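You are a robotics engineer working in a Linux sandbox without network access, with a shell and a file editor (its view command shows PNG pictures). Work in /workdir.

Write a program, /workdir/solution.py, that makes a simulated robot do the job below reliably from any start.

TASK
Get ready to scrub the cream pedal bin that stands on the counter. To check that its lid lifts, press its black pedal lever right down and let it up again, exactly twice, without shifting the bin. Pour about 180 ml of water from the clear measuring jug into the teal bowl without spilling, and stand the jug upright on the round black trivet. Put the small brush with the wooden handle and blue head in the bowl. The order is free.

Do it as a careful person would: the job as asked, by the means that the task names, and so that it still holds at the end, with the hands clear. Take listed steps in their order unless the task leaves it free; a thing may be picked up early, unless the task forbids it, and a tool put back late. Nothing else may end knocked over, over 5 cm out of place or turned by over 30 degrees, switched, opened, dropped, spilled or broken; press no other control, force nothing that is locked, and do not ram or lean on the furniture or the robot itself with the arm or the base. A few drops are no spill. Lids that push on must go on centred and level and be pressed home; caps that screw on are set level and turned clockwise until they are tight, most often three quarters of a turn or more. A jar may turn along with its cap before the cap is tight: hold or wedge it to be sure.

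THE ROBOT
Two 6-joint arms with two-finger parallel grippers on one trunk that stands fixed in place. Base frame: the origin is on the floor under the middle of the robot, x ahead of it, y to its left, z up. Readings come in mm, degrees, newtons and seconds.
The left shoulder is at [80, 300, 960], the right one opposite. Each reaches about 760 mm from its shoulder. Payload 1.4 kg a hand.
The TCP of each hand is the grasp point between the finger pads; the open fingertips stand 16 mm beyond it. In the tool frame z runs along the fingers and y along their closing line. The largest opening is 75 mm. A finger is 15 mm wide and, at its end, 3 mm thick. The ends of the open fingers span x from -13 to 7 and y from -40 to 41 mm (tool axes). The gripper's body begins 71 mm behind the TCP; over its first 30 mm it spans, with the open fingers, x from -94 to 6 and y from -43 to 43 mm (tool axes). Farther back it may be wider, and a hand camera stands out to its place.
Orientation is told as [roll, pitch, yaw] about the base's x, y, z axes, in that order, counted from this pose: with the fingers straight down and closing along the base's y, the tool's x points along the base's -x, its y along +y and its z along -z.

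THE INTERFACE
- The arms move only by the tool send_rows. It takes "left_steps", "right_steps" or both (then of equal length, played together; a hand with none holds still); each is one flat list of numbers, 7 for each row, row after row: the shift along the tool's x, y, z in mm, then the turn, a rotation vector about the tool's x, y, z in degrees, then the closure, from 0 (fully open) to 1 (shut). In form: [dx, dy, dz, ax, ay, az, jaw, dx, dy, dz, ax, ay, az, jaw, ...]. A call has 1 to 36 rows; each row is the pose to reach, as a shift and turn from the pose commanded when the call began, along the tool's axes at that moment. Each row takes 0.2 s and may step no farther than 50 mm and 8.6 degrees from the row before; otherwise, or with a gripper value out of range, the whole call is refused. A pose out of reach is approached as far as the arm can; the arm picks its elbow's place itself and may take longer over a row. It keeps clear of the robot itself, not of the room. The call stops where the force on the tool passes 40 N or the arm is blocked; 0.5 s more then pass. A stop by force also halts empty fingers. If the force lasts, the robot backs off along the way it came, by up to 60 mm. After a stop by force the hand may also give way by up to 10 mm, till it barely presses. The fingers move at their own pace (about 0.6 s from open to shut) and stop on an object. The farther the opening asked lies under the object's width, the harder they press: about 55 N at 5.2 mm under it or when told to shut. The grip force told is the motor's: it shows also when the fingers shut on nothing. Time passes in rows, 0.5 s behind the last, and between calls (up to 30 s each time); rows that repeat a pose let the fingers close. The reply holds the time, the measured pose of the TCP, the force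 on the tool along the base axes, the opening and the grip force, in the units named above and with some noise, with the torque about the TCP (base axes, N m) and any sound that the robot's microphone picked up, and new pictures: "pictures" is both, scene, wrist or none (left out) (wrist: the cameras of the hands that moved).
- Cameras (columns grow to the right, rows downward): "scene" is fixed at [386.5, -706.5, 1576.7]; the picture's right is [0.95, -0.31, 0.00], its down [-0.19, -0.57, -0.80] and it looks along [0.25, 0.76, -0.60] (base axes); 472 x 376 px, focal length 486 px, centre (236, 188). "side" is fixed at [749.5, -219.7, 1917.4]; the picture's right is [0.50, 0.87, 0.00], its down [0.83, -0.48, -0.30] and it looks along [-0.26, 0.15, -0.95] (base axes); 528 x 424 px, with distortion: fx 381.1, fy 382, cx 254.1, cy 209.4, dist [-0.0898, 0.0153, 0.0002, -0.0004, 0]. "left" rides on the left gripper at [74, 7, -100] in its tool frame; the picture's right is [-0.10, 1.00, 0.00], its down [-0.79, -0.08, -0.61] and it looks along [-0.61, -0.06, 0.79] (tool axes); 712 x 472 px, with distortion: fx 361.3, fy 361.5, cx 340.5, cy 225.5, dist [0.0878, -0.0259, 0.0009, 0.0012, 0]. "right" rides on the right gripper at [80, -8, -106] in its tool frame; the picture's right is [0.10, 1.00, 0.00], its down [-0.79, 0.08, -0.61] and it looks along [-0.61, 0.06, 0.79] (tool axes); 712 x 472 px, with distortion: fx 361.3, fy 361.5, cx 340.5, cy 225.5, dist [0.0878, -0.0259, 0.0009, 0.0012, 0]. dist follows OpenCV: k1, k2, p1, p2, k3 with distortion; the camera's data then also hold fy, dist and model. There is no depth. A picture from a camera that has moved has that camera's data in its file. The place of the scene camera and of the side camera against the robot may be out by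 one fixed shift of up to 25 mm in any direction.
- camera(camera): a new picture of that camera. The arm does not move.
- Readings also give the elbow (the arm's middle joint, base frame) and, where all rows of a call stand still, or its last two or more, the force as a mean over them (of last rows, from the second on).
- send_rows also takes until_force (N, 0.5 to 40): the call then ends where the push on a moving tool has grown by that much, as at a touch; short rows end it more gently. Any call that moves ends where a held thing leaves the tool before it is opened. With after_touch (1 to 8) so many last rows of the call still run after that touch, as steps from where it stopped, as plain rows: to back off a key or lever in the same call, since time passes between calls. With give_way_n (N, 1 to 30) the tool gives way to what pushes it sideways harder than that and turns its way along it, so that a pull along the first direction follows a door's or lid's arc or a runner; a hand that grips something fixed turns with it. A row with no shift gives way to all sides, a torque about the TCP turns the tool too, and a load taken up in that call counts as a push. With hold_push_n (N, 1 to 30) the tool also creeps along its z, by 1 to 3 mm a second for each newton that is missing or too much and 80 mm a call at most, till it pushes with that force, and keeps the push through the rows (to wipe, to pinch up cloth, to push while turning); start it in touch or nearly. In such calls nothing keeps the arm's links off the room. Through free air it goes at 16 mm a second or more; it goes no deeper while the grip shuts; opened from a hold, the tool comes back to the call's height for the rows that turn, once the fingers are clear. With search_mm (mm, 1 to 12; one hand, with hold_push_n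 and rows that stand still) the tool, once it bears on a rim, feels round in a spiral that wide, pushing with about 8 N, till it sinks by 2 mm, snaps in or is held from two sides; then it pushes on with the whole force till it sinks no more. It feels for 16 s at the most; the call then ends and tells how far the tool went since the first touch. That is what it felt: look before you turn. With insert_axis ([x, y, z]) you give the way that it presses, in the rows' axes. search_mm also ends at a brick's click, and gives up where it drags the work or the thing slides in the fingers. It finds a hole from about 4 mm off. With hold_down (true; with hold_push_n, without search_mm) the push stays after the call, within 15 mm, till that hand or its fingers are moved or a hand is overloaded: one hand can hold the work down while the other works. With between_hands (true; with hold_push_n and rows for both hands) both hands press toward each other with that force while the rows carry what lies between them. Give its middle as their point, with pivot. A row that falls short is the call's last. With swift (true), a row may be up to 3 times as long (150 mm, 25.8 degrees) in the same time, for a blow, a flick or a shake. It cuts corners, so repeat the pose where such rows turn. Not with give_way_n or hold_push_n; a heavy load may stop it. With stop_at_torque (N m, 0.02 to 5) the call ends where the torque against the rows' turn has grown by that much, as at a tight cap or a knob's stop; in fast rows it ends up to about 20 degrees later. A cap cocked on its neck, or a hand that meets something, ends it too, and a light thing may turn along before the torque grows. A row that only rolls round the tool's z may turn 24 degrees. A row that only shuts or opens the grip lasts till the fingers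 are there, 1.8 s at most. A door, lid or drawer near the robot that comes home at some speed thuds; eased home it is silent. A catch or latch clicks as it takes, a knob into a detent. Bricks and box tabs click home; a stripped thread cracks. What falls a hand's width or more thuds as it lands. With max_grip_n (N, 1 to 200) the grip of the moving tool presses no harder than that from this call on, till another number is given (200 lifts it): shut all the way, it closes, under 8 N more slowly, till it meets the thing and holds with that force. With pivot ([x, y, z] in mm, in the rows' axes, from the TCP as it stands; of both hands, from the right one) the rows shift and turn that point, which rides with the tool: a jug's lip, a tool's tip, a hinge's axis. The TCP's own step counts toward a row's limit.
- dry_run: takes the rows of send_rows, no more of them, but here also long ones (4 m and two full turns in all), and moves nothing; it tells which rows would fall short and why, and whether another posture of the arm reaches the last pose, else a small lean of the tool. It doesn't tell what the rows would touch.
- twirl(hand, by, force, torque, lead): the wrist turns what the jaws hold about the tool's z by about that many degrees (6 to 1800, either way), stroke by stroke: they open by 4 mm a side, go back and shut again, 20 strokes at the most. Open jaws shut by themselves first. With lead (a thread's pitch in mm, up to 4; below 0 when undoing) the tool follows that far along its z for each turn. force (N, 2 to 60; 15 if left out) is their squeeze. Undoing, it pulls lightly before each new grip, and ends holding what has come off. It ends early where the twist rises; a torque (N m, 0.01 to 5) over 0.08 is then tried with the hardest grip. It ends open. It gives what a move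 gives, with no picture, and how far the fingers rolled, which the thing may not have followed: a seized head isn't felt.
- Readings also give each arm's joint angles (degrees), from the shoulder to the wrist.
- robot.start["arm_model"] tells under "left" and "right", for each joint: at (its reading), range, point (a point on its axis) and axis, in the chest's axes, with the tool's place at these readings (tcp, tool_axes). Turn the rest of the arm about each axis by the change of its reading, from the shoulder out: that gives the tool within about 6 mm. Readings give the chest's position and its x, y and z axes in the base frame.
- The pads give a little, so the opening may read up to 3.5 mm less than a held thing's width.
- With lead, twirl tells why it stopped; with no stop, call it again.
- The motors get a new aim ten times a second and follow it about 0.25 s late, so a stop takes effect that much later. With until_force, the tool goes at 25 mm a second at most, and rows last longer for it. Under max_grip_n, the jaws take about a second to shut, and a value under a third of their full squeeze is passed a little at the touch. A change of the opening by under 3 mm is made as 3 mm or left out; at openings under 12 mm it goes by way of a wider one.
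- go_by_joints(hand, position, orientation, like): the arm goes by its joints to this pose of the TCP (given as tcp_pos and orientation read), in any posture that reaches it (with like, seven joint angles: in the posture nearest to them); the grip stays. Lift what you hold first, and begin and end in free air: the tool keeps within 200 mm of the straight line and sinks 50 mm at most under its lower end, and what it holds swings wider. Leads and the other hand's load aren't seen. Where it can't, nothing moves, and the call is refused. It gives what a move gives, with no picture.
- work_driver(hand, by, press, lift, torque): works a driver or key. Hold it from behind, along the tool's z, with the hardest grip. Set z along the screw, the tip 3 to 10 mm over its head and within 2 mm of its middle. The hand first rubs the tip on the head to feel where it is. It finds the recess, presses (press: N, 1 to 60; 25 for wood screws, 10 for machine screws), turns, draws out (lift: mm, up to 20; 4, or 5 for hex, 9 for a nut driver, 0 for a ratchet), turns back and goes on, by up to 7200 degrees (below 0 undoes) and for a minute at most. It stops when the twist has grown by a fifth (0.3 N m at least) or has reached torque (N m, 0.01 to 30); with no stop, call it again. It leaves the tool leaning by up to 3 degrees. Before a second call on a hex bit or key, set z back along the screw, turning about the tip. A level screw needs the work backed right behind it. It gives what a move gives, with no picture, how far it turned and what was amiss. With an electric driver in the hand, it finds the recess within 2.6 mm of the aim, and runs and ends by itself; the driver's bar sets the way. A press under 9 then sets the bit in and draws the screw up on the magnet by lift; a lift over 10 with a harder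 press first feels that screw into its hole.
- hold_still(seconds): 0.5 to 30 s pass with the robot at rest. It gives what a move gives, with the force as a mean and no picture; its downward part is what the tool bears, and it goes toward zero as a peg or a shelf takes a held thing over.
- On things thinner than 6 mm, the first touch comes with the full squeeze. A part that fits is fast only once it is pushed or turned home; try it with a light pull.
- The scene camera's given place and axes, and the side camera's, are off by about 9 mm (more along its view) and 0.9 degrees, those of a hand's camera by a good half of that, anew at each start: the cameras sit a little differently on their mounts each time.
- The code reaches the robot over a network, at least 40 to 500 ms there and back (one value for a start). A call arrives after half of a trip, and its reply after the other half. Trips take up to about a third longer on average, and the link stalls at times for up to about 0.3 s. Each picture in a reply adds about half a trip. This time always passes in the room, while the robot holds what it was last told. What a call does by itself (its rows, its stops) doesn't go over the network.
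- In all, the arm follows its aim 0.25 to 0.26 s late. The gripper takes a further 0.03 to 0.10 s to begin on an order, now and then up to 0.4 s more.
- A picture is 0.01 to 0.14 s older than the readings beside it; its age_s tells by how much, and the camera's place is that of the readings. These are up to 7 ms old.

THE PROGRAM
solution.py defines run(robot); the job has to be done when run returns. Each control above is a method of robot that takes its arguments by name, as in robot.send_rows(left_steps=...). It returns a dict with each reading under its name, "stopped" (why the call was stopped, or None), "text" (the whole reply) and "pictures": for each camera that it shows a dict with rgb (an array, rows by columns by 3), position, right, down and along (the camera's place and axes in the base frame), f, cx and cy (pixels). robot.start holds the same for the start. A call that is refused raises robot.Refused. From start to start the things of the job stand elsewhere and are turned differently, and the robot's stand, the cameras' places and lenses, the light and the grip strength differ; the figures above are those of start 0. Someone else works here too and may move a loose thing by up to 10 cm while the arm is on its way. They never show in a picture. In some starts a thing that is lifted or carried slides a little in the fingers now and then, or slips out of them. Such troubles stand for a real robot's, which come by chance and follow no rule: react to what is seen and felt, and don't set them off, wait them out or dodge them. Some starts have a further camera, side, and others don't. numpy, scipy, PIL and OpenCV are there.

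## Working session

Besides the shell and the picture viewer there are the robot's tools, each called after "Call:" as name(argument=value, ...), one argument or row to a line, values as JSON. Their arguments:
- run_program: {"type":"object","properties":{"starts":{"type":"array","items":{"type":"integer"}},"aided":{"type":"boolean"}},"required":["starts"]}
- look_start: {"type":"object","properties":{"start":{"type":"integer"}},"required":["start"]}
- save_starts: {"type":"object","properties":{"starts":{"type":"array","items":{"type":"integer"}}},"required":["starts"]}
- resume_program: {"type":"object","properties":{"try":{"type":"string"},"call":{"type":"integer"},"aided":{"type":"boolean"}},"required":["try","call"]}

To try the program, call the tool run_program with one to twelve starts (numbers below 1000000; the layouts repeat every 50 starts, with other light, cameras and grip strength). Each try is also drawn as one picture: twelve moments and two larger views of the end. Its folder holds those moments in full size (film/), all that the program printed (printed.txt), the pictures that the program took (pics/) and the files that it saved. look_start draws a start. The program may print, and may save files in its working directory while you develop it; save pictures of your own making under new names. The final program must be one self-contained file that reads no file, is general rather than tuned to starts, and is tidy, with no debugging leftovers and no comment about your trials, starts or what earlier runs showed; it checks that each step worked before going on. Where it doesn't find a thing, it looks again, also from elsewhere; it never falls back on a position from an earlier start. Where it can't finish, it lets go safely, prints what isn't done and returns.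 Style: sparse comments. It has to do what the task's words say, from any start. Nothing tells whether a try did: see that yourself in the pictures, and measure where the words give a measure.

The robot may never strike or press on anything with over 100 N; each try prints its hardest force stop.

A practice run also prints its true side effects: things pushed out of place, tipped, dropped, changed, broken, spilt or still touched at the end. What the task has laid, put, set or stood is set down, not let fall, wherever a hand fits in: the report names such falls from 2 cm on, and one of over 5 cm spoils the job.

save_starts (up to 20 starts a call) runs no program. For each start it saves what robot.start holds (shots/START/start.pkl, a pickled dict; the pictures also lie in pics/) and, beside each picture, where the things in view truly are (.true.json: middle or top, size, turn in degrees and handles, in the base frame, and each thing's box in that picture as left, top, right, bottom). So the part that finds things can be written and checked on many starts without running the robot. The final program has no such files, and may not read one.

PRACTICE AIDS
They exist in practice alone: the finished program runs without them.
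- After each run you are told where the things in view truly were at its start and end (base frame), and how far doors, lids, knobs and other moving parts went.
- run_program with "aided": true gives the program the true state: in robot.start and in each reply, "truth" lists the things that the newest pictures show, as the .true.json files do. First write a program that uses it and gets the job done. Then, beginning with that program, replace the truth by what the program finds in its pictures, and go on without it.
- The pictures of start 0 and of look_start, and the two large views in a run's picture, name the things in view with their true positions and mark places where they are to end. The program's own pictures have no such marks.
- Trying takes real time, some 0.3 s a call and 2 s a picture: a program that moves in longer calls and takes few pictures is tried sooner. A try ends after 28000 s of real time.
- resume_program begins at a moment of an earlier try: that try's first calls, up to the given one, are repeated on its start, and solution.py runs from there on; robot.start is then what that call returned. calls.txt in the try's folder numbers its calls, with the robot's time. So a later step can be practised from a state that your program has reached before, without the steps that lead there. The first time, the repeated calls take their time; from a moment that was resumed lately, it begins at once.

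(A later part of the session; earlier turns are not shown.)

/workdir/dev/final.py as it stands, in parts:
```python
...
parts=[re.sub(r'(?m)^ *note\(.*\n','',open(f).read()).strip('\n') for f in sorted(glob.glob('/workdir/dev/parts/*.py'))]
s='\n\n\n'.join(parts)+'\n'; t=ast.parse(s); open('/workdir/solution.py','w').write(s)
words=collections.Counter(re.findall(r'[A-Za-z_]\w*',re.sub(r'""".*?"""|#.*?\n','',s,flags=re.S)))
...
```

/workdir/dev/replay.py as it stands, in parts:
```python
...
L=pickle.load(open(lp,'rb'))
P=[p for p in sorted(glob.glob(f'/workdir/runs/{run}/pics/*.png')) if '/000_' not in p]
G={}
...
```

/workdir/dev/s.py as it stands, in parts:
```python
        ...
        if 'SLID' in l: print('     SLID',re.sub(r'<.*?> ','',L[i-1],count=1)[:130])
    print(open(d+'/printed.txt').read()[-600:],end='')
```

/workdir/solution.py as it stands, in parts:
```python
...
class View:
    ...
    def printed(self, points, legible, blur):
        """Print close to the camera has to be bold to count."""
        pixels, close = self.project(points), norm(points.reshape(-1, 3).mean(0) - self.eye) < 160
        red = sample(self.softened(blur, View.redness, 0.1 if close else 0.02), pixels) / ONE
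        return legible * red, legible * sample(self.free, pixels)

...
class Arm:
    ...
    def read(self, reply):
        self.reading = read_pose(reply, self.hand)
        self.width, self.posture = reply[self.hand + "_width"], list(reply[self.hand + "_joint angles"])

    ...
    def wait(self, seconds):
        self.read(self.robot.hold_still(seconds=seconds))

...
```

Call:
run_program(
  starts=[41,42,43,44,45],
)

```text
start 41: the program ran to its end; ended at 377 s after 151 calls; force stops 0; side effects: none; picture: runs/058_start41/film.png
truly, at the start (base frame, mm): pedal middle [470.0, 200.0, 954.0], turned to -0.0 degrees (shut 0.0, open 6.0); measuring jug middle [630.0, -215.0, 987.0], turned -90.0 degrees; teal bowl middle [530.0, -20.0, 949.0], turned -90.0 degrees; trivet top [446.0, -240.0, 933.0], turned 1.0 degrees; pastry brush middle [450.0, -98.0, 921.0], turned 0.0 degrees; trivet middle [446.0, -240.0, 924.0], turned 1.0 degrees; portobello mushroom middle [490.0, -600.0, 933.0], turned -90.0 degrees; mushroom stem middle [490.0, -600.0, 951.0], turned -90.0 degrees; front right burner knob middle [474.0, 570.0, 848.0], turned to 0.0 degrees (shut 0.0, open 190.0); pedal bin middle [620.0, 200.0, 1087.0], turned -90.0 degrees; left pot cupboard door middle [417.0, -334.0, 518.0], turned to 0.0 degrees (shut 0.0, open 108.0); top kitchen unit drawer middle [688.0, 194.0, 790.0], slid to 0.0 (shut 0.0, open 635.0)
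truly, at the end (base frame, mm): pedal middle [470.0, 200.0, 954.0], turned to -0.0 degrees (shut 0.0, open 6.0); measuring jug middle [468.0, -248.0, 1005.0], turned -42.0 degrees; teal bowl middle [530.0, -20.0, 949.0], turned -90.0 degrees; trivet top [446.0, -240.0, 933.0], turned 1.0 degrees; pastry brush middle [492.0, 3.0, 977.0], turned -30.0 degrees; mushroom gills middle [463.0, -584.0, 940.0], turned -90.0 degrees; mushroom gills middle [471.0, -574.0, 940.0], turned -90.0 degrees; mushroom gills middle [462.0, -606.0, 940.0], turned -90.0 degrees; mushroom gills middle [490.0, -571.0, 940.0], turned -90.0 degrees; mushroom stem middle [490.0, -600.0, 951.0], turned -90.0 degrees; mushroom gills middle [466.0, -622.0, 940.0], turned -90.0 degrees; trivet middle [446.0, -240.0, 924.0], turned 1.0 degrees; mushroom gills middle [509.0, -574.0, 940.0], turned -90.0 degrees; portobello mushroom middle [490.0, -600.0, 933.0], turned -90.0 degrees; mushroom gills middle [478.0, -628.0, 940.0], turned -90.0 degrees; mushroom gills middle [517.0, -584.0, 940.0], turned -90.0 degrees
truly, parts that move: pedal turns from 0 (shut) to 6 (open) degrees: -0 at the start, -0 to 6.5 on the way, -0 at the end; front right burner knob turns from 0 (shut) to 190 (open) degrees: 0 at the start, 0 to 0 on the way, 0 at the end; left pot cupboard door turns from 0 (shut) to 108 (open) degrees: 0 at the start, 0 to 0 on the way, 0 at the end; top kitchen unit drawer slides from 0 (shut) to 635 (open) mm: 0 at the start, 0 to 0 on the way, 0 at the end; pedal bin lid turns from 0 (shut) to 94 (open) degrees: -0 at the start, -0 to -0 on the way, -0 at the end; back right burner knob turns from 0 (shut) to 190 (open) degrees: 0 at the start, 0 to 0 on the way, 0 at the end; second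 kitchen unit drawer slides from 0 (shut) to 635 (open) mm: 0 at the start, 0 to 0 on the way, 0 at the end; kitchen scale tare button slides from 0 (shut) to 2 (open) mm: -0 at the start, -0 to -0 on the way, -0 at the end
The bowl holds about 176 ml.

start 42: the program ran to its end; ended at 445 s after 212 calls; force stops 0; side effects: none; picture: runs/058_start42/film.png
truly, at the start (base frame, mm): pedal middle [570.0, 250.0, 954.0], turned to -0.0 degrees (shut 0.0, open 6.0); measuring jug middle [730.0, -165.0, 987.0], turned -90.0 degrees; teal bowl middle [630.0, 30.0, 949.0], turned -90.0 degrees; trivet top [535.0, -296.0, 933.0], turned -7.0 degrees; pastry brush middle [539.0, -127.0, 921.0], turned 158.0 degrees; trivet middle [535.0, -296.0, 924.0], turned -7.0 degrees; pedal bin middle [720.0, 250.0, 1087.0], turned -90.0 degrees; mushroom gills middle [571.0, -524.0, 940.0], turned -90.0 degrees; mushroom gills middle [590.0, -521.0, 940.0], turned -90.0 degrees; front right burner knob middle [574.0, 620.0, 848.0], turned to 0.0 degrees (shut 0.0, open 190.0); mushroom gills middle [609.0, -524.0, 940.0], turned -90.0 degrees; portobello mushroom middle [590.0, -550.0, 933.0], turned -90.0 degrees; top kitchen unit drawer middle [788.0, 244.0, 790.0], slid to 0.0 (shut 0.0, open 635.0); left pot cupboard door middle [517.0, -284.0, 518.0], turned to 0.0 degrees (shut 0.0, open 108.0)
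truly, at the end (base frame, mm): pedal middle [570.0, 250.0, 954.0], turned to -0.0 degrees (shut 0.0, open 6.0); measuring jug middle [548.0, -313.0, 1005.0], turned -72.0 degrees; teal bowl middle [630.0, 30.0, 949.0], turned -90.0 degrees; trivet top [535.0, -296.0, 933.0], turned -7.0 degrees; pastry brush middle [665.0, -1.0, 977.0], turned 140.0 degrees; mushroom gills middle [563.0, -534.0, 940.0], turned -90.0 degrees; mushroom gills middle [562.0, -556.0, 940.0], turned -90.0 degrees; trivet middle [535.0, -296.0, 924.0], turned -7.0 degrees; mushroom gills middle [571.0, -524.0, 940.0], turned -90.0 degrees; mushroom gills middle [566.0, -572.0, 940.0], turned -90.0 degrees; mushroom gills middle [590.0, -521.0, 940.0], turned -90.0 degrees; mushroom stem middle [590.0, -550.0, 951.0], turned -90.0 degrees; mushroom gills middle [578.0, -578.0, 940.0], turned -90.0 degrees; portobello mushroom middle [590.0, -550.0, 933.0], turned -90.0 degrees; mushroom gills middle [609.0, -524.0, 940.0], turned -90.0 degrees; mushroom gills middle [602.0, -578.0, 940.0], turned -90.0 degrees
truly, parts that move: pedal turns from 0 (shut) to 6 (open) degrees: -0 at the start, -0 to 6.5 on the way, -0 at the end; front right burner knob turns from 0 (shut) to 190 (open) degrees: 0 at the start, 0 to 0 on the way, 0 at the end; top kitchen unit drawer slides from 0 (shut) to 635 (open) mm: 0 at the start, 0 to 0 on the way, 0 at the end; left pot cupboard door turns from 0 (shut) to 108 (open) degrees: 0 at the start, 0 to 0 on the way, 0 at the end; pedal bin lid turns from 0 (shut) to 94 (open) degrees: -0 at the start, -0 to -0 on the way, -0 at the end; second kitchen unit drawer slides from 0 (shut) to 635 (open) mm: 0 at the start, 0 to 0 on the way, 0 at the end
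The bowl holds about 180 ml.

start 43: the program ran to its end; ended at 384 s after 186 calls; force stops 0; side effects: none; picture: runs/058_start43/film.png
truly, at the start (base frame, mm): pedal middle [470.0, 250.0, 954.0], turned to -0.0 degrees (shut 0.0, open 6.0); measuring jug middle [630.0, -165.0, 987.0], turned -90.0 degrees; teal bowl middle [530.0, 30.0, 949.0], turned -90.0 degrees; trivet top [437.0, -213.0, 933.0], turned -172.0 degrees; pastry brush middle [450.0, -48.0, 921.0], turned 0.0 degrees; trivet middle [437.0, -213.0, 924.0], turned -172.0 degrees; mushroom gills middle [471.0, -524.0, 940.0], turned -90.0 degrees; mushroom gills middle [463.0, -534.0, 940.0], turned -90.0 degrees; mushroom gills middle [490.0, -521.0, 940.0], turned -90.0 degrees; mushroom gills middle [462.0, -556.0, 940.0], turned -90.0 degrees; mushroom gills middle [509.0, -524.0, 940.0], turned -90.0 degrees; mushroom gills middle [466.0, -572.0, 940.0], turned -90.0 degrees; portobello mushroom middle [490.0, -550.0, 933.0], turned -90.0 degrees; mushroom stem middle [490.0, -550.0, 951.0], turned -90.0 degrees; mushroom gills middle [517.0, -534.0, 940.0], turned -90.0 degrees; mushroom gills middle [478.0, -578.0, 940.0], turned -90.0 degrees
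truly, at the end (base frame, mm): pedal middle [470.0, 250.0, 954.0], turned to -0.0 degrees (shut 0.0, open 6.0); measuring jug middle [457.0, -228.0, 1005.0], turned -49.0 degrees; teal bowl middle [530.0, 30.0, 949.0], turned -90.0 degrees; trivet top [437.0, -213.0, 933.0], turned -172.0 degrees; pastry brush middle [491.0, 52.0, 977.0], turned -30.0 degrees; mushroom gills middle [463.0, -534.0, 940.0], turned -90.0 degrees; mushroom gills middle [471.0, -524.0, 940.0], turned -90.0 degrees; mushroom gills middle [462.0, -556.0, 940.0], turned -90.0 degrees; mushroom gills middle [490.0, -521.0, 940.0], turned -90.0 degrees; mushroom gills middle [466.0, -572.0, 940.0], turned -90.0 degrees; mushroom stem middle [490.0, -550.0, 951.0], turned -90.0 degrees; mushroom gills middle [509.0, -524.0, 940.0], turned -90.0 degrees; portobello mushroom middle [490.0, -550.0, 933.0], turned -90.0 degrees; mushroom gills middle [478.0, -578.0, 940.0], turned -90.0 degrees; mushroom gills middle [517.0, -534.0, 940.0], turned -90.0 degrees; mushroom gills middle [502.0, -578.0, 940.0], turned -90.0 degrees
truly, parts that move: pedal turns from 0 (shut) to 6 (open) degrees: -0 at the start, -0 to 6.5 on the way, -0 at the end; pedal bin lid turns from 0 (shut) to 94 (open) degrees: -0 at the start, -0 to -0 on the way, -0 at the end; top kitchen unit drawer slides from 0 (shut) to 635 (open) mm: 0 at the start, 0 to 0 on the way, 0 at the end; front right burner knob turns from 0 (shut) to 190 (open) degrees: 0 at the start, 0 to 0 on the way, 0 at the end; second kitchen unit drawer slides from 0 (shut) to 635 (open) mm: 0 at the start, 0 to 0 on the way, 0 at the end; kitchen timer dial turns from 0 (shut) to 355 (open) degrees: 0 at the start, 0 to 0 on the way, 0 at the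 end; back right burner knob turns from 0 (shut) to 190 (open) degrees: 0 at the start, 0 to 0 on the way, 0 at the end
The bowl holds about 174 ml.

start 44: the program ran to its end; ended at 387 s after 139 calls; force stops 0; side effects: none; picture: runs/058_start44/film.png
truly, at the start (base frame, mm): pedal middle [470.0, 250.0, 954.0], turned to -0.0 degrees (shut 0.0, open 6.0); measuring jug middle [630.0, -165.0, 987.0], turned -90.0 degrees; teal bowl middle [530.0, 30.0, 949.0], turned -90.0 degrees; trivet top [446.0, -178.0, 933.0], turned 6.0 degrees; pastry brush middle [450.0, -48.0, 921.0], turned 0.0 degrees; trivet middle [446.0, -178.0, 924.0], turned 6.0 degrees; pedal bin middle [620.0, 250.0, 1087.0], turned -90.0 degrees; front right burner knob middle [474.0, 620.0, 848.0], turned to 0.0 degrees (shut 0.0, open 190.0); top kitchen unit drawer middle [688.0, 244.0, 790.0], slid to 0.0 (shut 0.0, open 635.0); left pot cupboard door middle [417.0, -284.0, 518.0], turned to 0.0 degrees (shut 0.0, open 108.0)
truly, at the end (base frame, mm): pedal middle [470.0, 250.0, 954.0], turned to -0.0 degrees (shut 0.0, open 6.0); measuring jug middle [467.0, -189.0, 1005.0], turned -32.0 degrees; teal bowl middle [530.0, 30.0, 949.0], turned -90.0 degrees; trivet top [446.0, -178.0, 933.0], turned 6.0 degrees; pastry brush middle [492.0, 53.0, 977.0], turned -30.0 degrees; mushroom gills middle [463.0, -534.0, 940.0], turned -90.0 degrees; mushroom gills middle [471.0, -524.0, 940.0], turned -90.0 degrees; mushroom gills middle [462.0, -556.0, 940.0], turned -90.0 degrees; mushroom gills middle [490.0, -521.0, 940.0], turned -90.0 degrees; mushroom gills middle [466.0, -572.0, 940.0], turned -90.0 degrees; mushroom stem middle [490.0, -550.0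, 951.0], turned -90.0 degrees; portobello mushroom middle [490.0, -550.0, 933.0], turned -90.0 degrees; mushroom gills middle [509.0, -524.0, 940.0], turned -90.0 degrees; mushroom gills middle [478.0, -578.0, 940.0], turned -90.0 degrees; mushroom gills middle [517.0, -534.0, 940.0], turned -90.0 degrees; mushroom gills middle [502.0, -578.0, 940.0], turned -90.0 degrees
truly, parts that move: pedal turns from 0 (shut) to 6 (open) degrees: -0 at the start, -0 to 6.5 on the way, -0 at the end; front right burner knob turns from 0 (shut) to 190 (open) degrees: 0 at the start, 0 to 0 on the way, 0 at the end; top kitchen unit drawer slides from 0 (shut) to 635 (open) mm: 0 at the start, 0 to 0 on the way, 0 at the end; left pot cupboard door turns from 0 (shut) to 108 (open) degrees: 0 at the start, 0 to 0 on the way, 0 at the end; pedal bin lid turns from 0 (shut) to 94 (open) degrees: -0 at the start, -0 to -0 on the way, -0 at the end; second kitchen unit drawer slides from 0 (shut) to 635 (open) mm: 0 at the start, 0 to 0 on the way, 0 at the end; kitchen scale tare button slides from 0 (shut) to 2 (open) mm: -0 at the start, -0 to -0 on the way, -0 at the end; kitchen timer dial turns from 0 (shut) to 355 (open) degrees: 0 at the start, 0 to 0 on the way, 0 at the end
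The bowl holds about 176 ml.

start 45: the program ran to its end; ended at 404 s after 161 calls; force stops 0; side effects: none; picture: runs/058_start45/film.png
truly, at the start (base frame, mm): pedal middle [520.0, 200.0, 954.0], turned to -0.0 degrees (shut 0.0, open 6.0); measuring jug middle [680.0, -215.0, 987.0], turned -90.0 degrees; teal bowl middle [580.0, -20.0, 949.0], turned -90.0 degrees; trivet top [491.0, -369.0, 933.0], turned -173.0 degrees; pastry brush middle [495.0, -180.0, 921.0], turned -153.0 degrees; trivet middle [491.0, -369.0, 924.0], turned -173.0 degrees; front right burner knob middle [524.0, 570.0, 848.0], turned to 0.0 degrees (shut 0.0, open 190.0); mushroom gills middle [521.0, -574.0, 940.0], turned -90.0 degrees; mushroom gills middle [513.0, -584.0, 940.0], turned -90.0 degrees; mushroom gills middle [540.0, -571.0, 940.0], turned -90.0 degrees; mushroom gills middle [512.0, -606.0, 940.0], turned -90.0 degrees; mushroom gills middle [559.0, -574.0, 940.0], turned -90.0 degrees; portobello mushroom middle [540.0, -600.0, 933.0], turned -90.0 degrees; mushroom stem middle [540.0, -600.0, 951.0], turned -90.0 degrees; mushroom gills middle [516.0, -622.0, 940.0], turned -90.0 degrees; mushroom gills middle [567.0, -584.0, 940.0], turned -90.0 degrees
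truly, at the end (base frame, mm): pedal middle [520.0, 200.0, 954.0], turned to -0.0 degrees (shut 0.0, open 6.0); measuring jug middle [506.0, -383.0, 1005.0], turned -60.0 degrees; teal bowl middle [580.0, -20.0, 949.0], turned -90.0 degrees; trivet top [491.0, -369.0, 933.0], turned -173.0 degrees; pastry brush middle [628.0, -14.0, 976.0], turned -171.0 degrees; trivet middle [491.0, -369.0, 924.0], turned -173.0 degrees; mushroom gills middle [513.0, -584.0, 940.0], turned -90.0 degrees; mushroom gills middle [521.0, -574.0, 940.0], turned -90.0 degrees; mushroom gills middle [512.0, -606.0, 940.0], turned -90.0 degrees; mushroom gills middle [540.0, -571.0, 940.0], turned -90.0 degrees; mushroom gills middle [516.0, -622.0, 940.0], turned -90.0 degrees; mushroom stem middle [540.0, -600.0, 951.0], turned -90.0 degrees; mushroom gills middle [559.0, -574.0, 940.0], turned -90.0 degrees; portobello mushroom middle [540.0, -600.0, 933.0], turned -90.0 degrees; mushroom gills middle [528.0, -628.0, 940.0], turned -90.0 degrees; mushroom gills middle [567.0, -584.0, 940.0], turned -90.0 degrees
truly, parts that move: pedal turns from 0 (shut) to 6 (open) degrees: -0 at the start, -0 to 6.5 on the way, -0 at the end; front right burner knob turns from 0 (shut) to 190 (open) degrees: 0 at the start, 0 to 0 on the way, 0 at the end; left pot cupboard door turns from 0 (shut) to 108 (open) degrees: 0 at the start, 0 to 0 on the way, 0 at the end; pedal bin lid turns from 0 (shut) to 94 (open) degrees: -0 at the start, -0 to -0 on the way, -0 at the end; top kitchen unit drawer slides from 0 (shut) to 635 (open) mm: 0 at the start, 0 to 0 on the way, 0 at the end
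The bowl holds about 175 ml.
```

View /workdir/runs/057_start37/film.png

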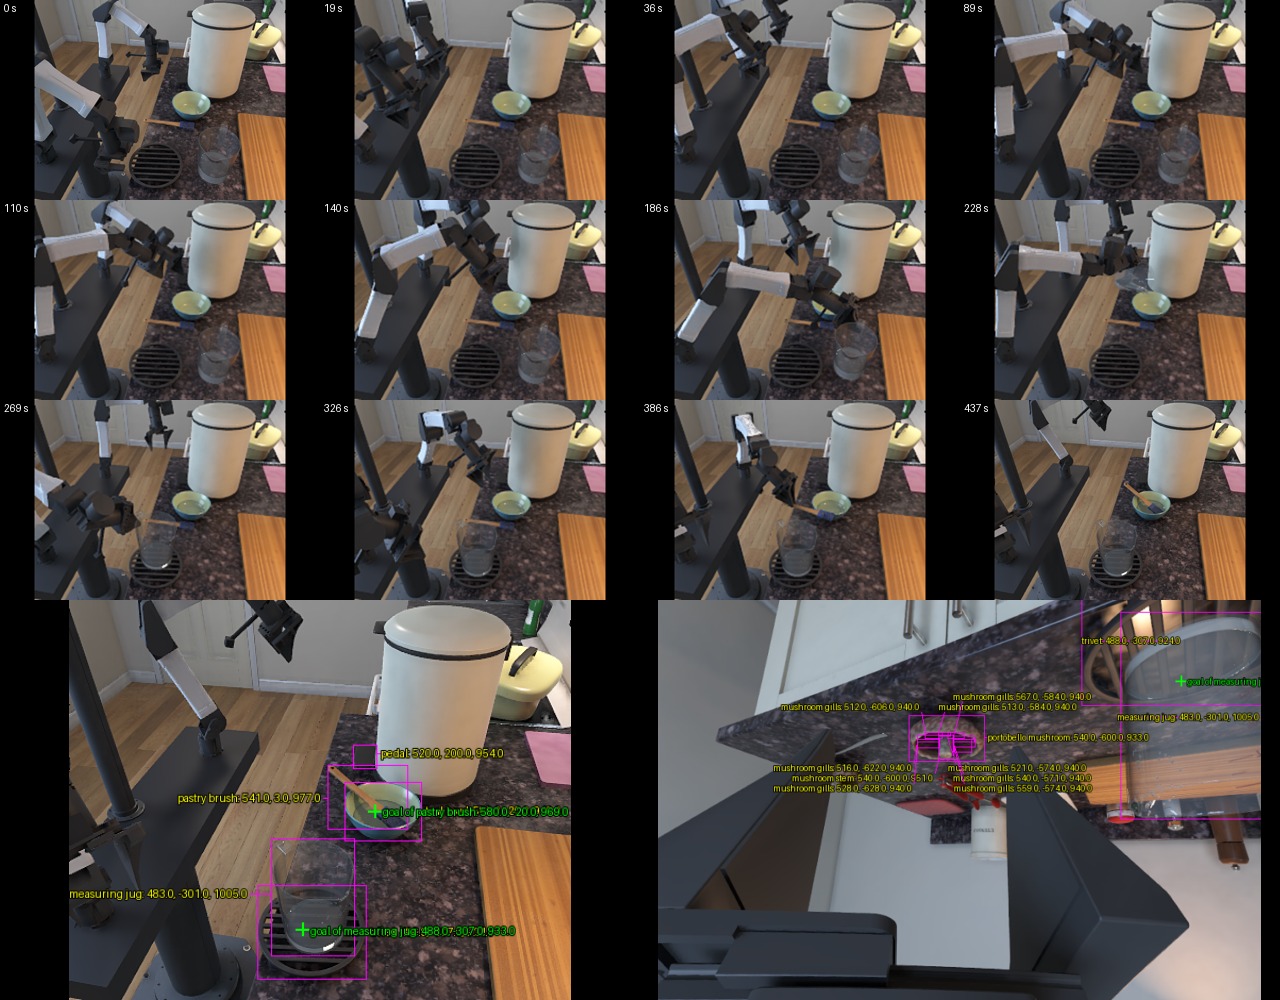

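Call:
run_program(
  starts=[46,47,48,49],
)

```text
start 46: the program ran to its end; ended at 498 s after 224 calls; force stops 0; side effects: none; picture: runs/059_start46/film.png
truly, at the start (base frame, mm): pedal middle [570.0, 250.0, 954.0], turned to -0.0 degrees (shut 0.0, open 6.0); measuring jug middle [734.0, -176.0, 987.0], turned -90.0 degrees; teal bowl middle [630.0, 30.0, 949.0], turned -90.0 degrees; trivet top [562.0, -222.0, 933.0], turned -90.0 degrees; pastry brush middle [550.0, -48.0, 921.0], turned 0.0 degrees; trivet middle [562.0, -222.0, 924.0], turned -90.0 degrees; pedal bin middle [720.0, 250.0, 1087.0], turned -90.0 degrees; mushroom gills middle [571.0, -524.0, 940.0], turned -90.0 degrees; mushroom gills middle [563.0, -534.0, 940.0], turned -90.0 degrees; mushroom gills middle [590.0, -521.0, 940.0], turned -90.0 degrees; mushroom gills middle [562.0, -556.0, 940.0], turned -90.0 degrees; front right burner knob middle [574.0, 620.0, 848.0], turned to 0.0 degrees (shut 0.0, open 190.0); mushroom gills middle [609.0, -524.0, 940.0], turned -90.0 degrees; mushroom gills middle [566.0, -572.0, 940.0], turned -90.0 degrees; portobello mushroom middle [590.0, -550.0, 933.0], turned -90.0 degrees; mushroom stem middle [590.0, -550.0, 951.0], turned -90.0 degrees
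truly, at the end (base frame, mm): pedal middle [570.0, 250.0, 954.0], turned to -0.0 degrees (shut 0.0, open 6.0); measuring jug middle [581.0, -241.0, 1005.0], turned -51.0 degrees; teal bowl middle [630.0, 30.0, 949.0], turned -90.0 degrees; trivet top [562.0, -222.0, 933.0], turned -90.0 degrees; pastry brush middle [592.0, 54.0, 977.0], turned -31.0 degrees; mushroom gills middle [563.0, -534.0, 940.0], turned -90.0 degrees; mushroom gills middle [562.0, -556.0, 940.0], turned -90.0 degrees; mushroom gills middle [571.0, -524.0, 940.0], turned -90.0 degrees; mushroom gills middle [566.0, -572.0, 940.0], turned -90.0 degrees; mushroom gills middle [590.0, -521.0, 940.0], turned -90.0 degrees; mushroom stem middle [590.0, -550.0, 951.0], turned -90.0 degrees; mushroom gills middle [578.0, -578.0, 940.0], turned -90.0 degrees; portobello mushroom middle [590.0, -550.0, 933.0], turned -90.0 degrees; mushroom gills middle [609.0, -524.0, 940.0], turned -90.0 degrees; mushroom gills middle [602.0, -578.0, 940.0], turned -90.0 degrees; mushroom gills middle [617.0, -534.0, 940.0], turned -90.0 degrees
truly, parts that move: pedal turns from 0 (shut) to 6 (open) degrees: -0 at the start, -0 to 6.5 on the way, -0 at the end; front right burner knob turns from 0 (shut) to 190 (open) degrees: 0 at the start, 0 to 0 on the way, 0 at the end; pedal bin lid turns from 0 (shut) to 94 (open) degrees: -0 at the start, -0 to -0 on the way, -0 at the end; top kitchen unit drawer slides from 0 (shut) to 635 (open) mm: 0 at the start, 0 to 0 on the way, 0 at the end; second kitchen unit drawer slides from 0 (shut) to 635 (open) mm: 0 at the start, 0 to 0 on the way, 0 at the end
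The bowl holds about 184 ml.

start 47: the program ran to its end; ended at 453 s after 183 calls; force stops 0; side effects: none; picture: runs/059_start47/film.png
truly, at the start (base frame, mm): pedal middle [570.0, 250.0, 954.0], turned to -0.0 degrees (shut 0.0, open 6.0); measuring jug middle [730.0, -165.0, 987.0], turned -90.0 degrees; teal bowl middle [630.0, 30.0, 949.0], turned -90.0 degrees; trivet top [553.0, -201.0, 933.0], turned -6.0 degrees; pastry brush middle [550.0, -48.0, 921.0], turned 0.0 degrees; trivet middle [553.0, -201.0, 924.0], turned -6.0 degrees; pedal bin middle [720.0, 250.0, 1087.0], turned -90.0 degrees; front right burner knob middle [574.0, 620.0, 848.0], turned to 0.0 degrees (shut 0.0, open 190.0); top kitchen unit drawer middle [788.0, 244.0, 790.0], slid to 0.0 (shut 0.0, open 635.0); left pot cupboard door middle [517.0, -284.0, 518.0], turned to 0.0 degrees (shut 0.0, open 108.0)
truly, at the end (base frame, mm): pedal middle [570.0, 250.0, 954.0], turned to -0.0 degrees (shut 0.0, open 6.0); measuring jug middle [564.0, -220.0, 1005.0], turned -70.0 degrees; teal bowl middle [630.0, 30.0, 949.0], turned -90.0 degrees; trivet top [553.0, -201.0, 933.0], turned -6.0 degrees; pastry brush middle [591.0, 55.0, 977.0], turned -30.0 degrees; mushroom gills middle [563.0, -534.0, 940.0], turned -90.0 degrees; mushroom gills middle [562.0, -556.0, 940.0], turned -90.0 degrees; mushroom gills middle [571.0, -524.0, 940.0], turned -90.0 degrees; mushroom gills middle [566.0, -572.0, 940.0], turned -90.0 degrees; mushroom gills middle [590.0, -521.0, 940.0], turned -90.0 degrees; mushroom stem middle [590.0, -550.0, 951.0], turned -90.0 degrees; mushroom gills middle [578.0, -578.0, 940.0], turned -90.0 degrees; portobello mushroom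 middle [590.0, -550.0, 933.0], turned -90.0 degrees; mushroom gills middle [609.0, -524.0, 940.0], turned -90.0 degrees; mushroom gills middle [602.0, -578.0, 940.0], turned -90.0 degrees; mushroom gills middle [617.0, -534.0, 940.0], turned -90.0 degrees
truly, parts that move: pedal turns from 0 (shut) to 6 (open) degrees: -0 at the start, -0 to 6.5 on the way, -0 at the end; front right burner knob turns from 0 (shut) to 190 (open) degrees: 0 at the start, 0 to 0 on the way, 0 at the end; top kitchen unit drawer slides from 0 (shut) to 635 (open) mm: 0 at the start, 0 to 0 on the way, 0 at the end; left pot cupboard door turns from 0 (shut) to 108 (open) degrees: 0 at the start, 0 to 0 on the way, 0 at the end; pedal bin lid turns from 0 (shut) to 94 (open) degrees: -0 at the start, -0 to -0 on the way, -0 at the end; second kitchen unit drawer slides from 0 (shut) to 635 (open) mm: 0 at the start, 0 to 0 on the way, 0 at the end
The bowl holds about 177 ml.

start 48: the program ran to its end; ended at 376 s after 185 calls; force stops 0; side effects: none; picture: runs/059_start48/film.png
truly, at the start (base frame, mm): pedal middle [470.0, 250.0, 954.0], turned to -0.0 degrees (shut 0.0, open 6.0); measuring jug middle [630.0, -165.0, 987.0], turned -90.0 degrees; teal bowl middle [530.0, 30.0, 949.0], turned -90.0 degrees; trivet top [462.0, -203.0, 933.0], turned 88.0 degrees; pastry brush middle [450.0, -48.0, 921.0], turned 0.0 degrees; mushroom gills middle [471.0, -524.0, 940.0], turned -90.0 degrees; mushroom gills middle [463.0, -534.0, 940.0], turned -90.0 degrees; trivet middle [462.0, -203.0, 924.0], turned 88.0 degrees; mushroom gills middle [490.0, -521.0, 940.0], turned -90.0 degrees; mushroom gills middle [462.0, -556.0, 940.0], turned -90.0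 degrees; mushroom gills middle [509.0, -524.0, 940.0], turned -90.0 degrees; mushroom gills middle [466.0, -572.0, 940.0], turned -90.0 degrees; portobello mushroom middle [490.0, -550.0, 933.0], turned -90.0 degrees; mushroom stem middle [490.0, -550.0, 951.0], turned -90.0 degrees; mushroom gills middle [517.0, -534.0, 940.0], turned -90.0 degrees; mushroom gills middle [478.0, -578.0, 940.0], turned -90.0 degrees
truly, at the end (base frame, mm): pedal middle [470.0, 250.0, 954.0], turned to -0.0 degrees (shut 0.0, open 6.0); measuring jug middle [480.0, -215.0, 1005.0], turned -50.0 degrees; teal bowl middle [530.0, 30.0, 949.0], turned -90.0 degrees; trivet top [462.0, -203.0, 933.0], turned 88.0 degrees; pastry brush middle [491.0, 53.0, 977.0], turned -30.0 degrees; mushroom gills middle [463.0, -534.0, 940.0], turned -90.0 degrees; mushroom gills middle [471.0, -524.0, 940.0], turned -90.0 degrees; mushroom gills middle [462.0, -556.0, 940.0], turned -90.0 degrees; mushroom gills middle [490.0, -521.0, 940.0], turned -90.0 degrees; mushroom gills middle [466.0, -572.0, 940.0], turned -90.0 degrees; mushroom stem middle [490.0, -550.0, 951.0], turned -90.0 degrees; portobello mushroom middle [490.0, -550.0, 933.0], turned -90.0 degrees; mushroom gills middle [509.0, -524.0, 940.0], turned -90.0 degrees; mushroom gills middle [478.0, -578.0, 940.0], turned -90.0 degrees; mushroom gills middle [517.0, -534.0, 940.0], turned -90.0 degrees; mushroom gills middle [502.0, -578.0, 940.0], turned -90.0 degrees
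truly, parts that move: pedal turns from 0 (shut) to 6 (open) degrees: -0 at the start, -0 to 6.5 on the way, -0 at the end; pedal bin lid turns from 0 (shut) to 94 (open) degrees: -0 at the start, -0 to -0 on the way, -0 at the end; top kitchen unit drawer slides from 0 (shut) to 635 (open) mm: 0 at the start, 0 to 0 on the way, 0 at the end; kitchen timer dial turns from 0 (shut) to 355 (open) degrees: 0 at the start, 0 to 0 on the way, 0 at the end
The bowl holds about 182 ml.

start 49: the program ran to its end; ended at 462 s after 260 calls; force stops 0; side effects: none; picture: runs/059_start49/film.png
truly, at the start (base frame, mm): pedal middle [570.0, 250.0, 954.0], turned to -0.0 degrees (shut 0.0, open 6.0); measuring jug middle [748.0, -247.0, 987.0], turned -88.0 degrees; teal bowl middle [630.0, 30.0, 949.0], turned -90.0 degrees; trivet top [560.0, -190.0, 933.0], turned -90.0 degrees; pastry brush middle [550.0, -48.0, 921.0], turned 0.0 degrees; trivet middle [560.0, -190.0, 924.0], turned -90.0 degrees; pedal bin middle [720.0, 250.0, 1087.0], turned -90.0 degrees; mushroom gills middle [571.0, -524.0, 940.0], turned -90.0 degrees; mushroom gills middle [563.0, -534.0, 940.0], turned -90.0 degrees; mushroom gills middle [590.0, -521.0, 940.0], turned -90.0 degrees; mushroom gills middle [562.0, -556.0, 940.0], turned -90.0 degrees; front right burner knob middle [574.0, 620.0, 848.0], turned to 0.0 degrees (shut 0.0, open 190.0); mushroom gills middle [609.0, -524.0, 940.0], turned -90.0 degrees; mushroom gills middle [566.0, -572.0, 940.0], turned -90.0 degrees; portobello mushroom middle [590.0, -550.0, 933.0], turned -90.0 degrees; mushroom stem middle [590.0, -550.0, 951.0], turned -90.0 degrees
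truly, at the end (base frame, mm): pedal middle [570.0, 250.0, 954.0], turned to -0.0 degrees (shut 0.0, open 6.0); measuring jug middle [572.0, -205.0, 1005.0], turned -71.0 degrees; teal bowl middle [630.0, 30.0, 949.0], turned -90.0 degrees; trivet top [560.0, -190.0, 933.0], turned -90.0 degrees; pastry brush middle [591.0, 54.0, 977.0], turned -30.0 degrees; mushroom gills middle [563.0, -534.0, 940.0], turned -90.0 degrees; mushroom gills middle [562.0, -556.0, 940.0], turned -90.0 degrees; mushroom gills middle [571.0, -524.0, 940.0], turned -90.0 degrees; mushroom gills middle [566.0, -572.0, 940.0], turned -90.0 degrees; mushroom gills middle [590.0, -521.0, 940.0], turned -90.0 degrees; mushroom stem middle [590.0, -550.0, 951.0], turned -90.0 degrees; mushroom gills middle [578.0, -578.0, 940.0], turned -90.0 degrees; portobello mushroom middle [590.0, -550.0, 933.0], turned -90.0 degrees; mushroom gills middle [609.0, -524.0, 940.0], turned -90.0 degrees; mushroom gills middle [602.0, -578.0, 940.0], turned -90.0 degrees; mushroom gills middle [617.0, -534.0, 940.0], turned -90.0 degrees
truly, parts that move: pedal turns from 0 (shut) to 6 (open) degrees: -0 at the start, -0 to 6.5 on the way, -0 at the end; front right burner knob turns from 0 (shut) to 190 (open) degrees: 0 at the start, 0 to 0 on the way, 0 at the end; pedal bin lid turns from 0 (shut) to 94 (open) degrees: -0 at the start, -0 to -0 on the way, -0 at the end; top kitchen unit drawer slides from 0 (shut) to 635 (open) mm: 0 at the start, 0 to 0 on the way, 0 at the end; second kitchen unit drawer slides from 0 (shut) to 635 (open) mm: 0 at the start, 0 to 0 on the way, 0 at the end
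The bowl holds about 176 ml.
```

```bash
cd /workdir; ls runs/057_start36 runs/057_start36/pics | head -70 | tr '\n' ' '; sed -n 28,50p runs/057_start36/calls.txt | tr '\n' ';'
```

```text
runs/057_start36: calls.txt film film.png pics printed.txt solution.py  runs/057_start36/pics: 000_left.json 000_left.png 000_right.json 000_right.png 000_scene.json 000_scene.png 000_side.json 000_side.png 005_left.json 005_left.png 007_left.json 007_left.png 010_left.json 010_left.png 012_left.json 012_left.png 014_left.json 014_left.png 019_right.json 019_right.png 021_right.json 021_right.png 024_right.json 024_right.png 026_right.json 026_right.png 028_right.json 028_right.png 033_left.json 033_left.png 036_right.json 036_right.png 040_left.json 040_left.png 046_left.json 046_left.png 063_right.json 063_right.png 066_left.json 066_left.png 068_right.json 068_right.png 071_right.json 071_right.png 076_right.json 076_right.png 078_right.json 078_right.png 087_right.json 087_right.png 089_left.json 089_left.png 094_right.json 094_right.png 096_left.json 096_left.png 099_right.json 099_right.png 101_left.json 101_left.png 114_right.json 28 76.8 s camera;29 81.2 s send_rows;30 82.5 s send_rows;31 82.8 s camera;32 86.2 s send_rows;33 87.4 s send_rows;34 88.6 s send_rows;35 89.8 s send_rows;36 90.2 s camera;37 92.9 s send_rows;38 94.1 s send_rows;39 96.5 s send_rows;40 104.0 s send_rows;41 111.2 s send_rows;42 112.4 s send_rows;43 114.8 s send_rows;44 122.2 s send_rows;45 129.5 s send_rows;46 132.3 s send_rows;47 134.2 s send_rows;48 134.4 s camera;49 139.1 s send_rows;50 139.4 s camera;
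```

```bash
cd /workdir && cat > dev/t93.py <<'E'
import glob,cv2,numpy as np,json,filecmp
ims=[]
for d in sorted(glob.glob('runs/05[789]_start*')):
    C=[l.split() for l in open(d+'/calls.txt') if l[0].isdigit()]
    t=np.array([float(c[1]) for c in C]); n=[c[3] for c in C]; dt=np.diff(np.r_[0,t])
    first=n.index('hold_still')
    long=[i+1 for i in range(first) if n[i]=='send_rows' and 6.6<dt[i]<8.6 and n[i-1]=='send_rows' and i<60]
    pics=sorted(glob.glob(d+'/pics/*.png')); pics=[p for p in pics if not p.split('/')[-1].startswith('000')]
    print(d[5:],'pedal down/up calls',long,'pictures',n.count('camera'),'before pour',n[:first].count('camera'),'waits',n.count('hold_still'),'same file',filecmp.cmp(d+'/solution.py','solution.py'),open(d+'/printed.txt').read().strip())
    im=cv2.imread(sorted(glob.glob(d+'/film/*'))[-1]); im=cv2.resize(im,(380,303)); cv2.putText(im,d[-2:],(5,22),0,.8,(0,255,255),2); ims.append(im)
ims+=[0*ims[0]]*2
cv2.imwrite('view/ends_final.png',np.vstack([np.hstack(ims[i:i+4]) for i in range(0,16,4)]))
E
python dev/t93.py; grep -n "#" solution.py | cut -c1-150
```

```text
057_start36 pedal down/up calls [40, 41, 44, 45] pictures 45 before pour 26 waits 3 same file True The bowl holds about 178 ml.
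057_start37 pedal down/up calls [38, 39, 42, 43] pictures 45 before pour 26 waits 3 same file True The bowl holds about 170 ml.
057_start38 pedal down/up calls [41, 42, 49, 50] pictures 45 before pour 26 waits 3 same file True The bowl holds about 172 ml.
057_start39 pedal down/up calls [40, 41, 44, 45] pictures 51 before pour 26 waits 3 same file True The bowl holds about 172 ml.
057_start40 pedal down/up calls [43, 44, 47, 48] pictures 67 before pour 26 waits 5 same file True The bowl holds about 191 ml.
058_start41 pedal down/up calls [41, 42, 45, 46] pictures 45 before pour 26 waits 3 same file True The bowl holds about 176 ml.
058_start42 pedal down/up calls [42, 43, 50, 51] pictures 47 before pour 26 waits 3 same file True The bowl holds about 180 ml.
058_start43 pedal down/up calls [38, 39, 43, 44] pictures 45 before pour 26 waits 3 same file True The bowl holds about 174 ml.
058_start44 pedal down/up calls [39, 40, 43, 44] pictures 45 before pour 26 waits 3 same file True The bowl holds about 176 ml.
058_start45 pedal down/up calls [38, 39, 42, 43] pictures 47 before pour 26 waits 3 same file True The bowl holds about 175 ml.
059_start46 pedal down/up calls [48, 49, 53, 54] pictures 47 before pour 26 waits 3 same file True The bowl holds about 184 ml.
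059_start47 pedal down/up calls [39, 40, 43, 44] pictures 45 before pour 26 waits 3 same file True The bowl holds about 177 ml.
059_start48 pedal down/up calls [39, 40, 43, 44] pictures 45 before pour 26 waits 3 same file True The bowl holds about 182 ml.
059_start49 pedal down/up calls [40, 41, 45, 46] pictures 57 before pour 26 waits 3 same file True The bowl holds about 176 ml.
28:# ---------------------------------------------------------------- geometry
148:# -------------------------------------------------------------- kinematics
156:STIFFNESS = vec(80, 80, 80, 10, 10, 10) * 1000 * np.pi / 180  # N mm per degree
157:FRICTION = vec(0.15, 0.45, 0.35, 0.25, 0.1, 0.2)  # degrees by which a joint trails its command
212:# ---------------------------------------------------------------- pictures
214:# The open right hand as its own camera sees it, in the tool frame; the left is its mirror image.
226:ONE = 4096  # stands for 1.0 in a layer
329:    # Each test tells for each point how well it fits, up to 1, and whether it is in the picture.
428:# ------------------------------------------------------------------ things
496:    drag = 1.0  # how much holding it raises the joints' friction
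575:        # Views disagree by some mm, which spoils a true fit more than a false one, so each also judges alone.
661:    FOOTING = 70.0  # this far from the counter's edge, its whole base is over the counter
670:    # The red scale above the water, and the bare wall beside it, as (heading, height).
707:# The ml that stay in the jug at each tilt.
715:    weights = vec(4, -2.5, 0.8, 2.5, -2.5)  # the ring is single, and the bars end at it
815:# -------------------------------------------------------------------- arms
822:# Balls (x, y, z, radius) that cover a shut finger and the rest of the hand, in the tool frame.
828:# The wrist and its jutting motor, in the frame of the fourth joint.
906:            # At the end of its rows, an arm that sags this far would count as blocked and give way.
976:            touched_down = self.held and within(pose(12 * Z) @ self.goal, self.T, 15, 7)  # having slid unseen
1059:# --------------------------------------------------- looking and moving about
1061:# Place, yaw, lean and roll of the left hand, short of the counter; the right hand mirrors them.
1158:        # Branches grow from both ends, mostly upward and back, until two of them join.
1291:            # Seen through the held jug, a thing shows only faintly.
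1302:# ----------------------------------------------------------------- the job
1548:        # The trivet may overhang the counter's edge, so the weight goes just beyond its middle.
1615:        # The head may lie under the bowl's rim, so it swings out as it rises.
```

View /workdir/view/ends_final.png

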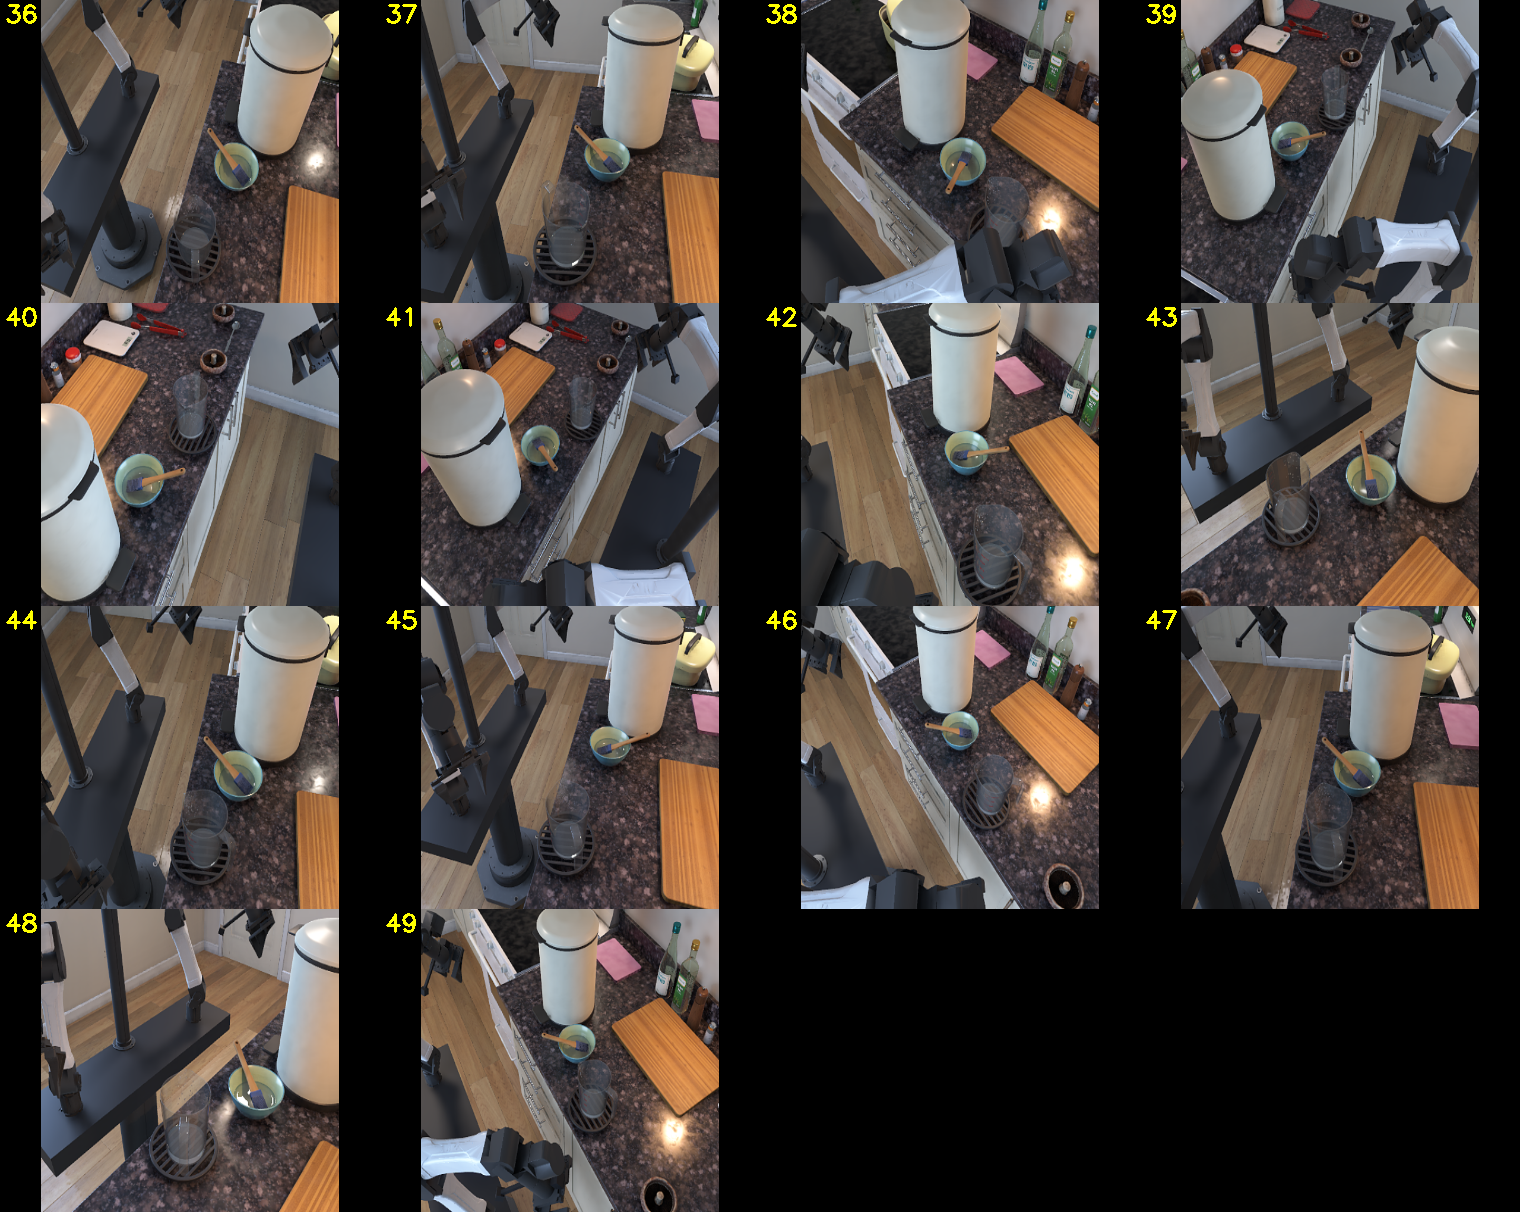

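```bash
cd /workdir && cmp solution.py dev/final_056.py && cat > dev/t94.py <<'E'
import glob,cv2,numpy as np,sys
def sheet(d,skip,name):
    P=[p for p in sorted(glob.glob(d+'/pics/*.png')) if not p.split('/')[-1].startswith('000')]
    print(d,len(P)); ims=[]
    for p in P[skip:]:
        im=cv2.resize(cv2.imread(p)[::-1,::-1],(267,177),interpolation=cv2.INTER_AREA); im=(255*(im/255)**.8).astype(np.uint8); cv2.putText(im,p.split('/')[-1][:-4],(3,14),0,.5,(0,255,255),1); ims.append(im)
    ims+=[0*ims[0]]*(-len(ims)%6)
    cv2.imwrite(f'view/{name}.png',np.vstack([np.hstack(ims[i:i+6]) for i in range(0,len(ims),6)]))
    C=[l.split() for l in open(d+'/calls.txt') if l[0].isdigit()]
    print(' '.join(f"{c[0]}{c[3][0]}@{float(c[1]):.0f}" for c in C if c[3] in('camera','hold_still') and float(c[1])>200))
    print(''.join(c[3][0] for c in C))
sheet('runs/057_start40',22,'s40'); sheet('runs/059_start49',26,'s49'); sheet('runs/057_start39',26,'s39')
E
python dev/t94.py
```

```text
runs/057_start40 67
115c@211 118c@216 121h@232 123h@238 124h@242 128c@255 132c@262 134c@265 135c@269 142c@288 144c@291 146c@298 148c@302 150c@308 151c@309 153c@314 155c@318 158c@327 161c@332 168c@347 170c@351 172c@355 174c@359 176c@365 177c@368 179h@380 180h@384 184c@398 188c@405 190c@408 191c@411 202c@433 204c@436 206c@441 208c@444 210c@450 211c@452 213c@454 215c@457 220c@466 222c@468 232c@485 235c@490 237c@492 244c@508 246c@510 248c@516 250c@519
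ssscscscscscsscscscscscsscscsssscsscsssssssssssssscscscscsssscsscsssssssgggggggggggcscggggggcggcggggggggggggggggggcsscsshshhssscssscsccsssssscscscscsccscscsscsscsssssscscscscsccshhssscssscsccsssssssssscscscscsccscscsssscscssssssssscsscscsssssscscscscss
runs/059_start49 57
117c@206 120c@210 138h@228 140h@235 141h@239 145c@251 147c@256 149c@259 150c@264 159c@287 161c@290 163c@298 165c@301 166c@303 167c@304 169c@307 171c@310 178c@324 181c@328 193c@349 195c@351 197c@356 199c@359 204c@367 208c@371 219c@390 221c@393 223c@398 225c@401 230c@409 232c@411 242c@427 245c@432 248c@435 256c@452 258c@455
ssscscscscscsscscscscscsscscssscsscssssssssssssscscscscssscssssscsssssgggggggggggcscggggggggggcggcggggggggggggggggggcggcggggggggggggggggghshhssscscsccsssssssscscscscccscscsssssscsscssssssgsssscscscscsssscssscsssssgsssscscscscsssscscssssssssscsscsscssssssscscss
runs/057_start39 51
90c@203 92c@206 111c@224 113c@228 130h@248 132h@254 133h@258 137c@272 141c@279 143c@283 144c@287 152c@306 154c@310 156c@317 158c@320 160c@327 161c@328 163c@333 165c@337 168c@345 170c@348 182c@372 183c@372 185c@377 187c@380 191c@392 193c@396 199c@409 202c@415 204c@418 211c@436 213c@439
ssscscscscscsscscscscscsscscssscsscsssssssssssscscscscsssscsscssssgggggggggggcscgggggggggcscggggggggggggggggggcgcgggggggggggggggghshhssscssscsccssssssscscscscsccscscsscscssssssgssssccscscssscscssssscsscscsssssscscss
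```

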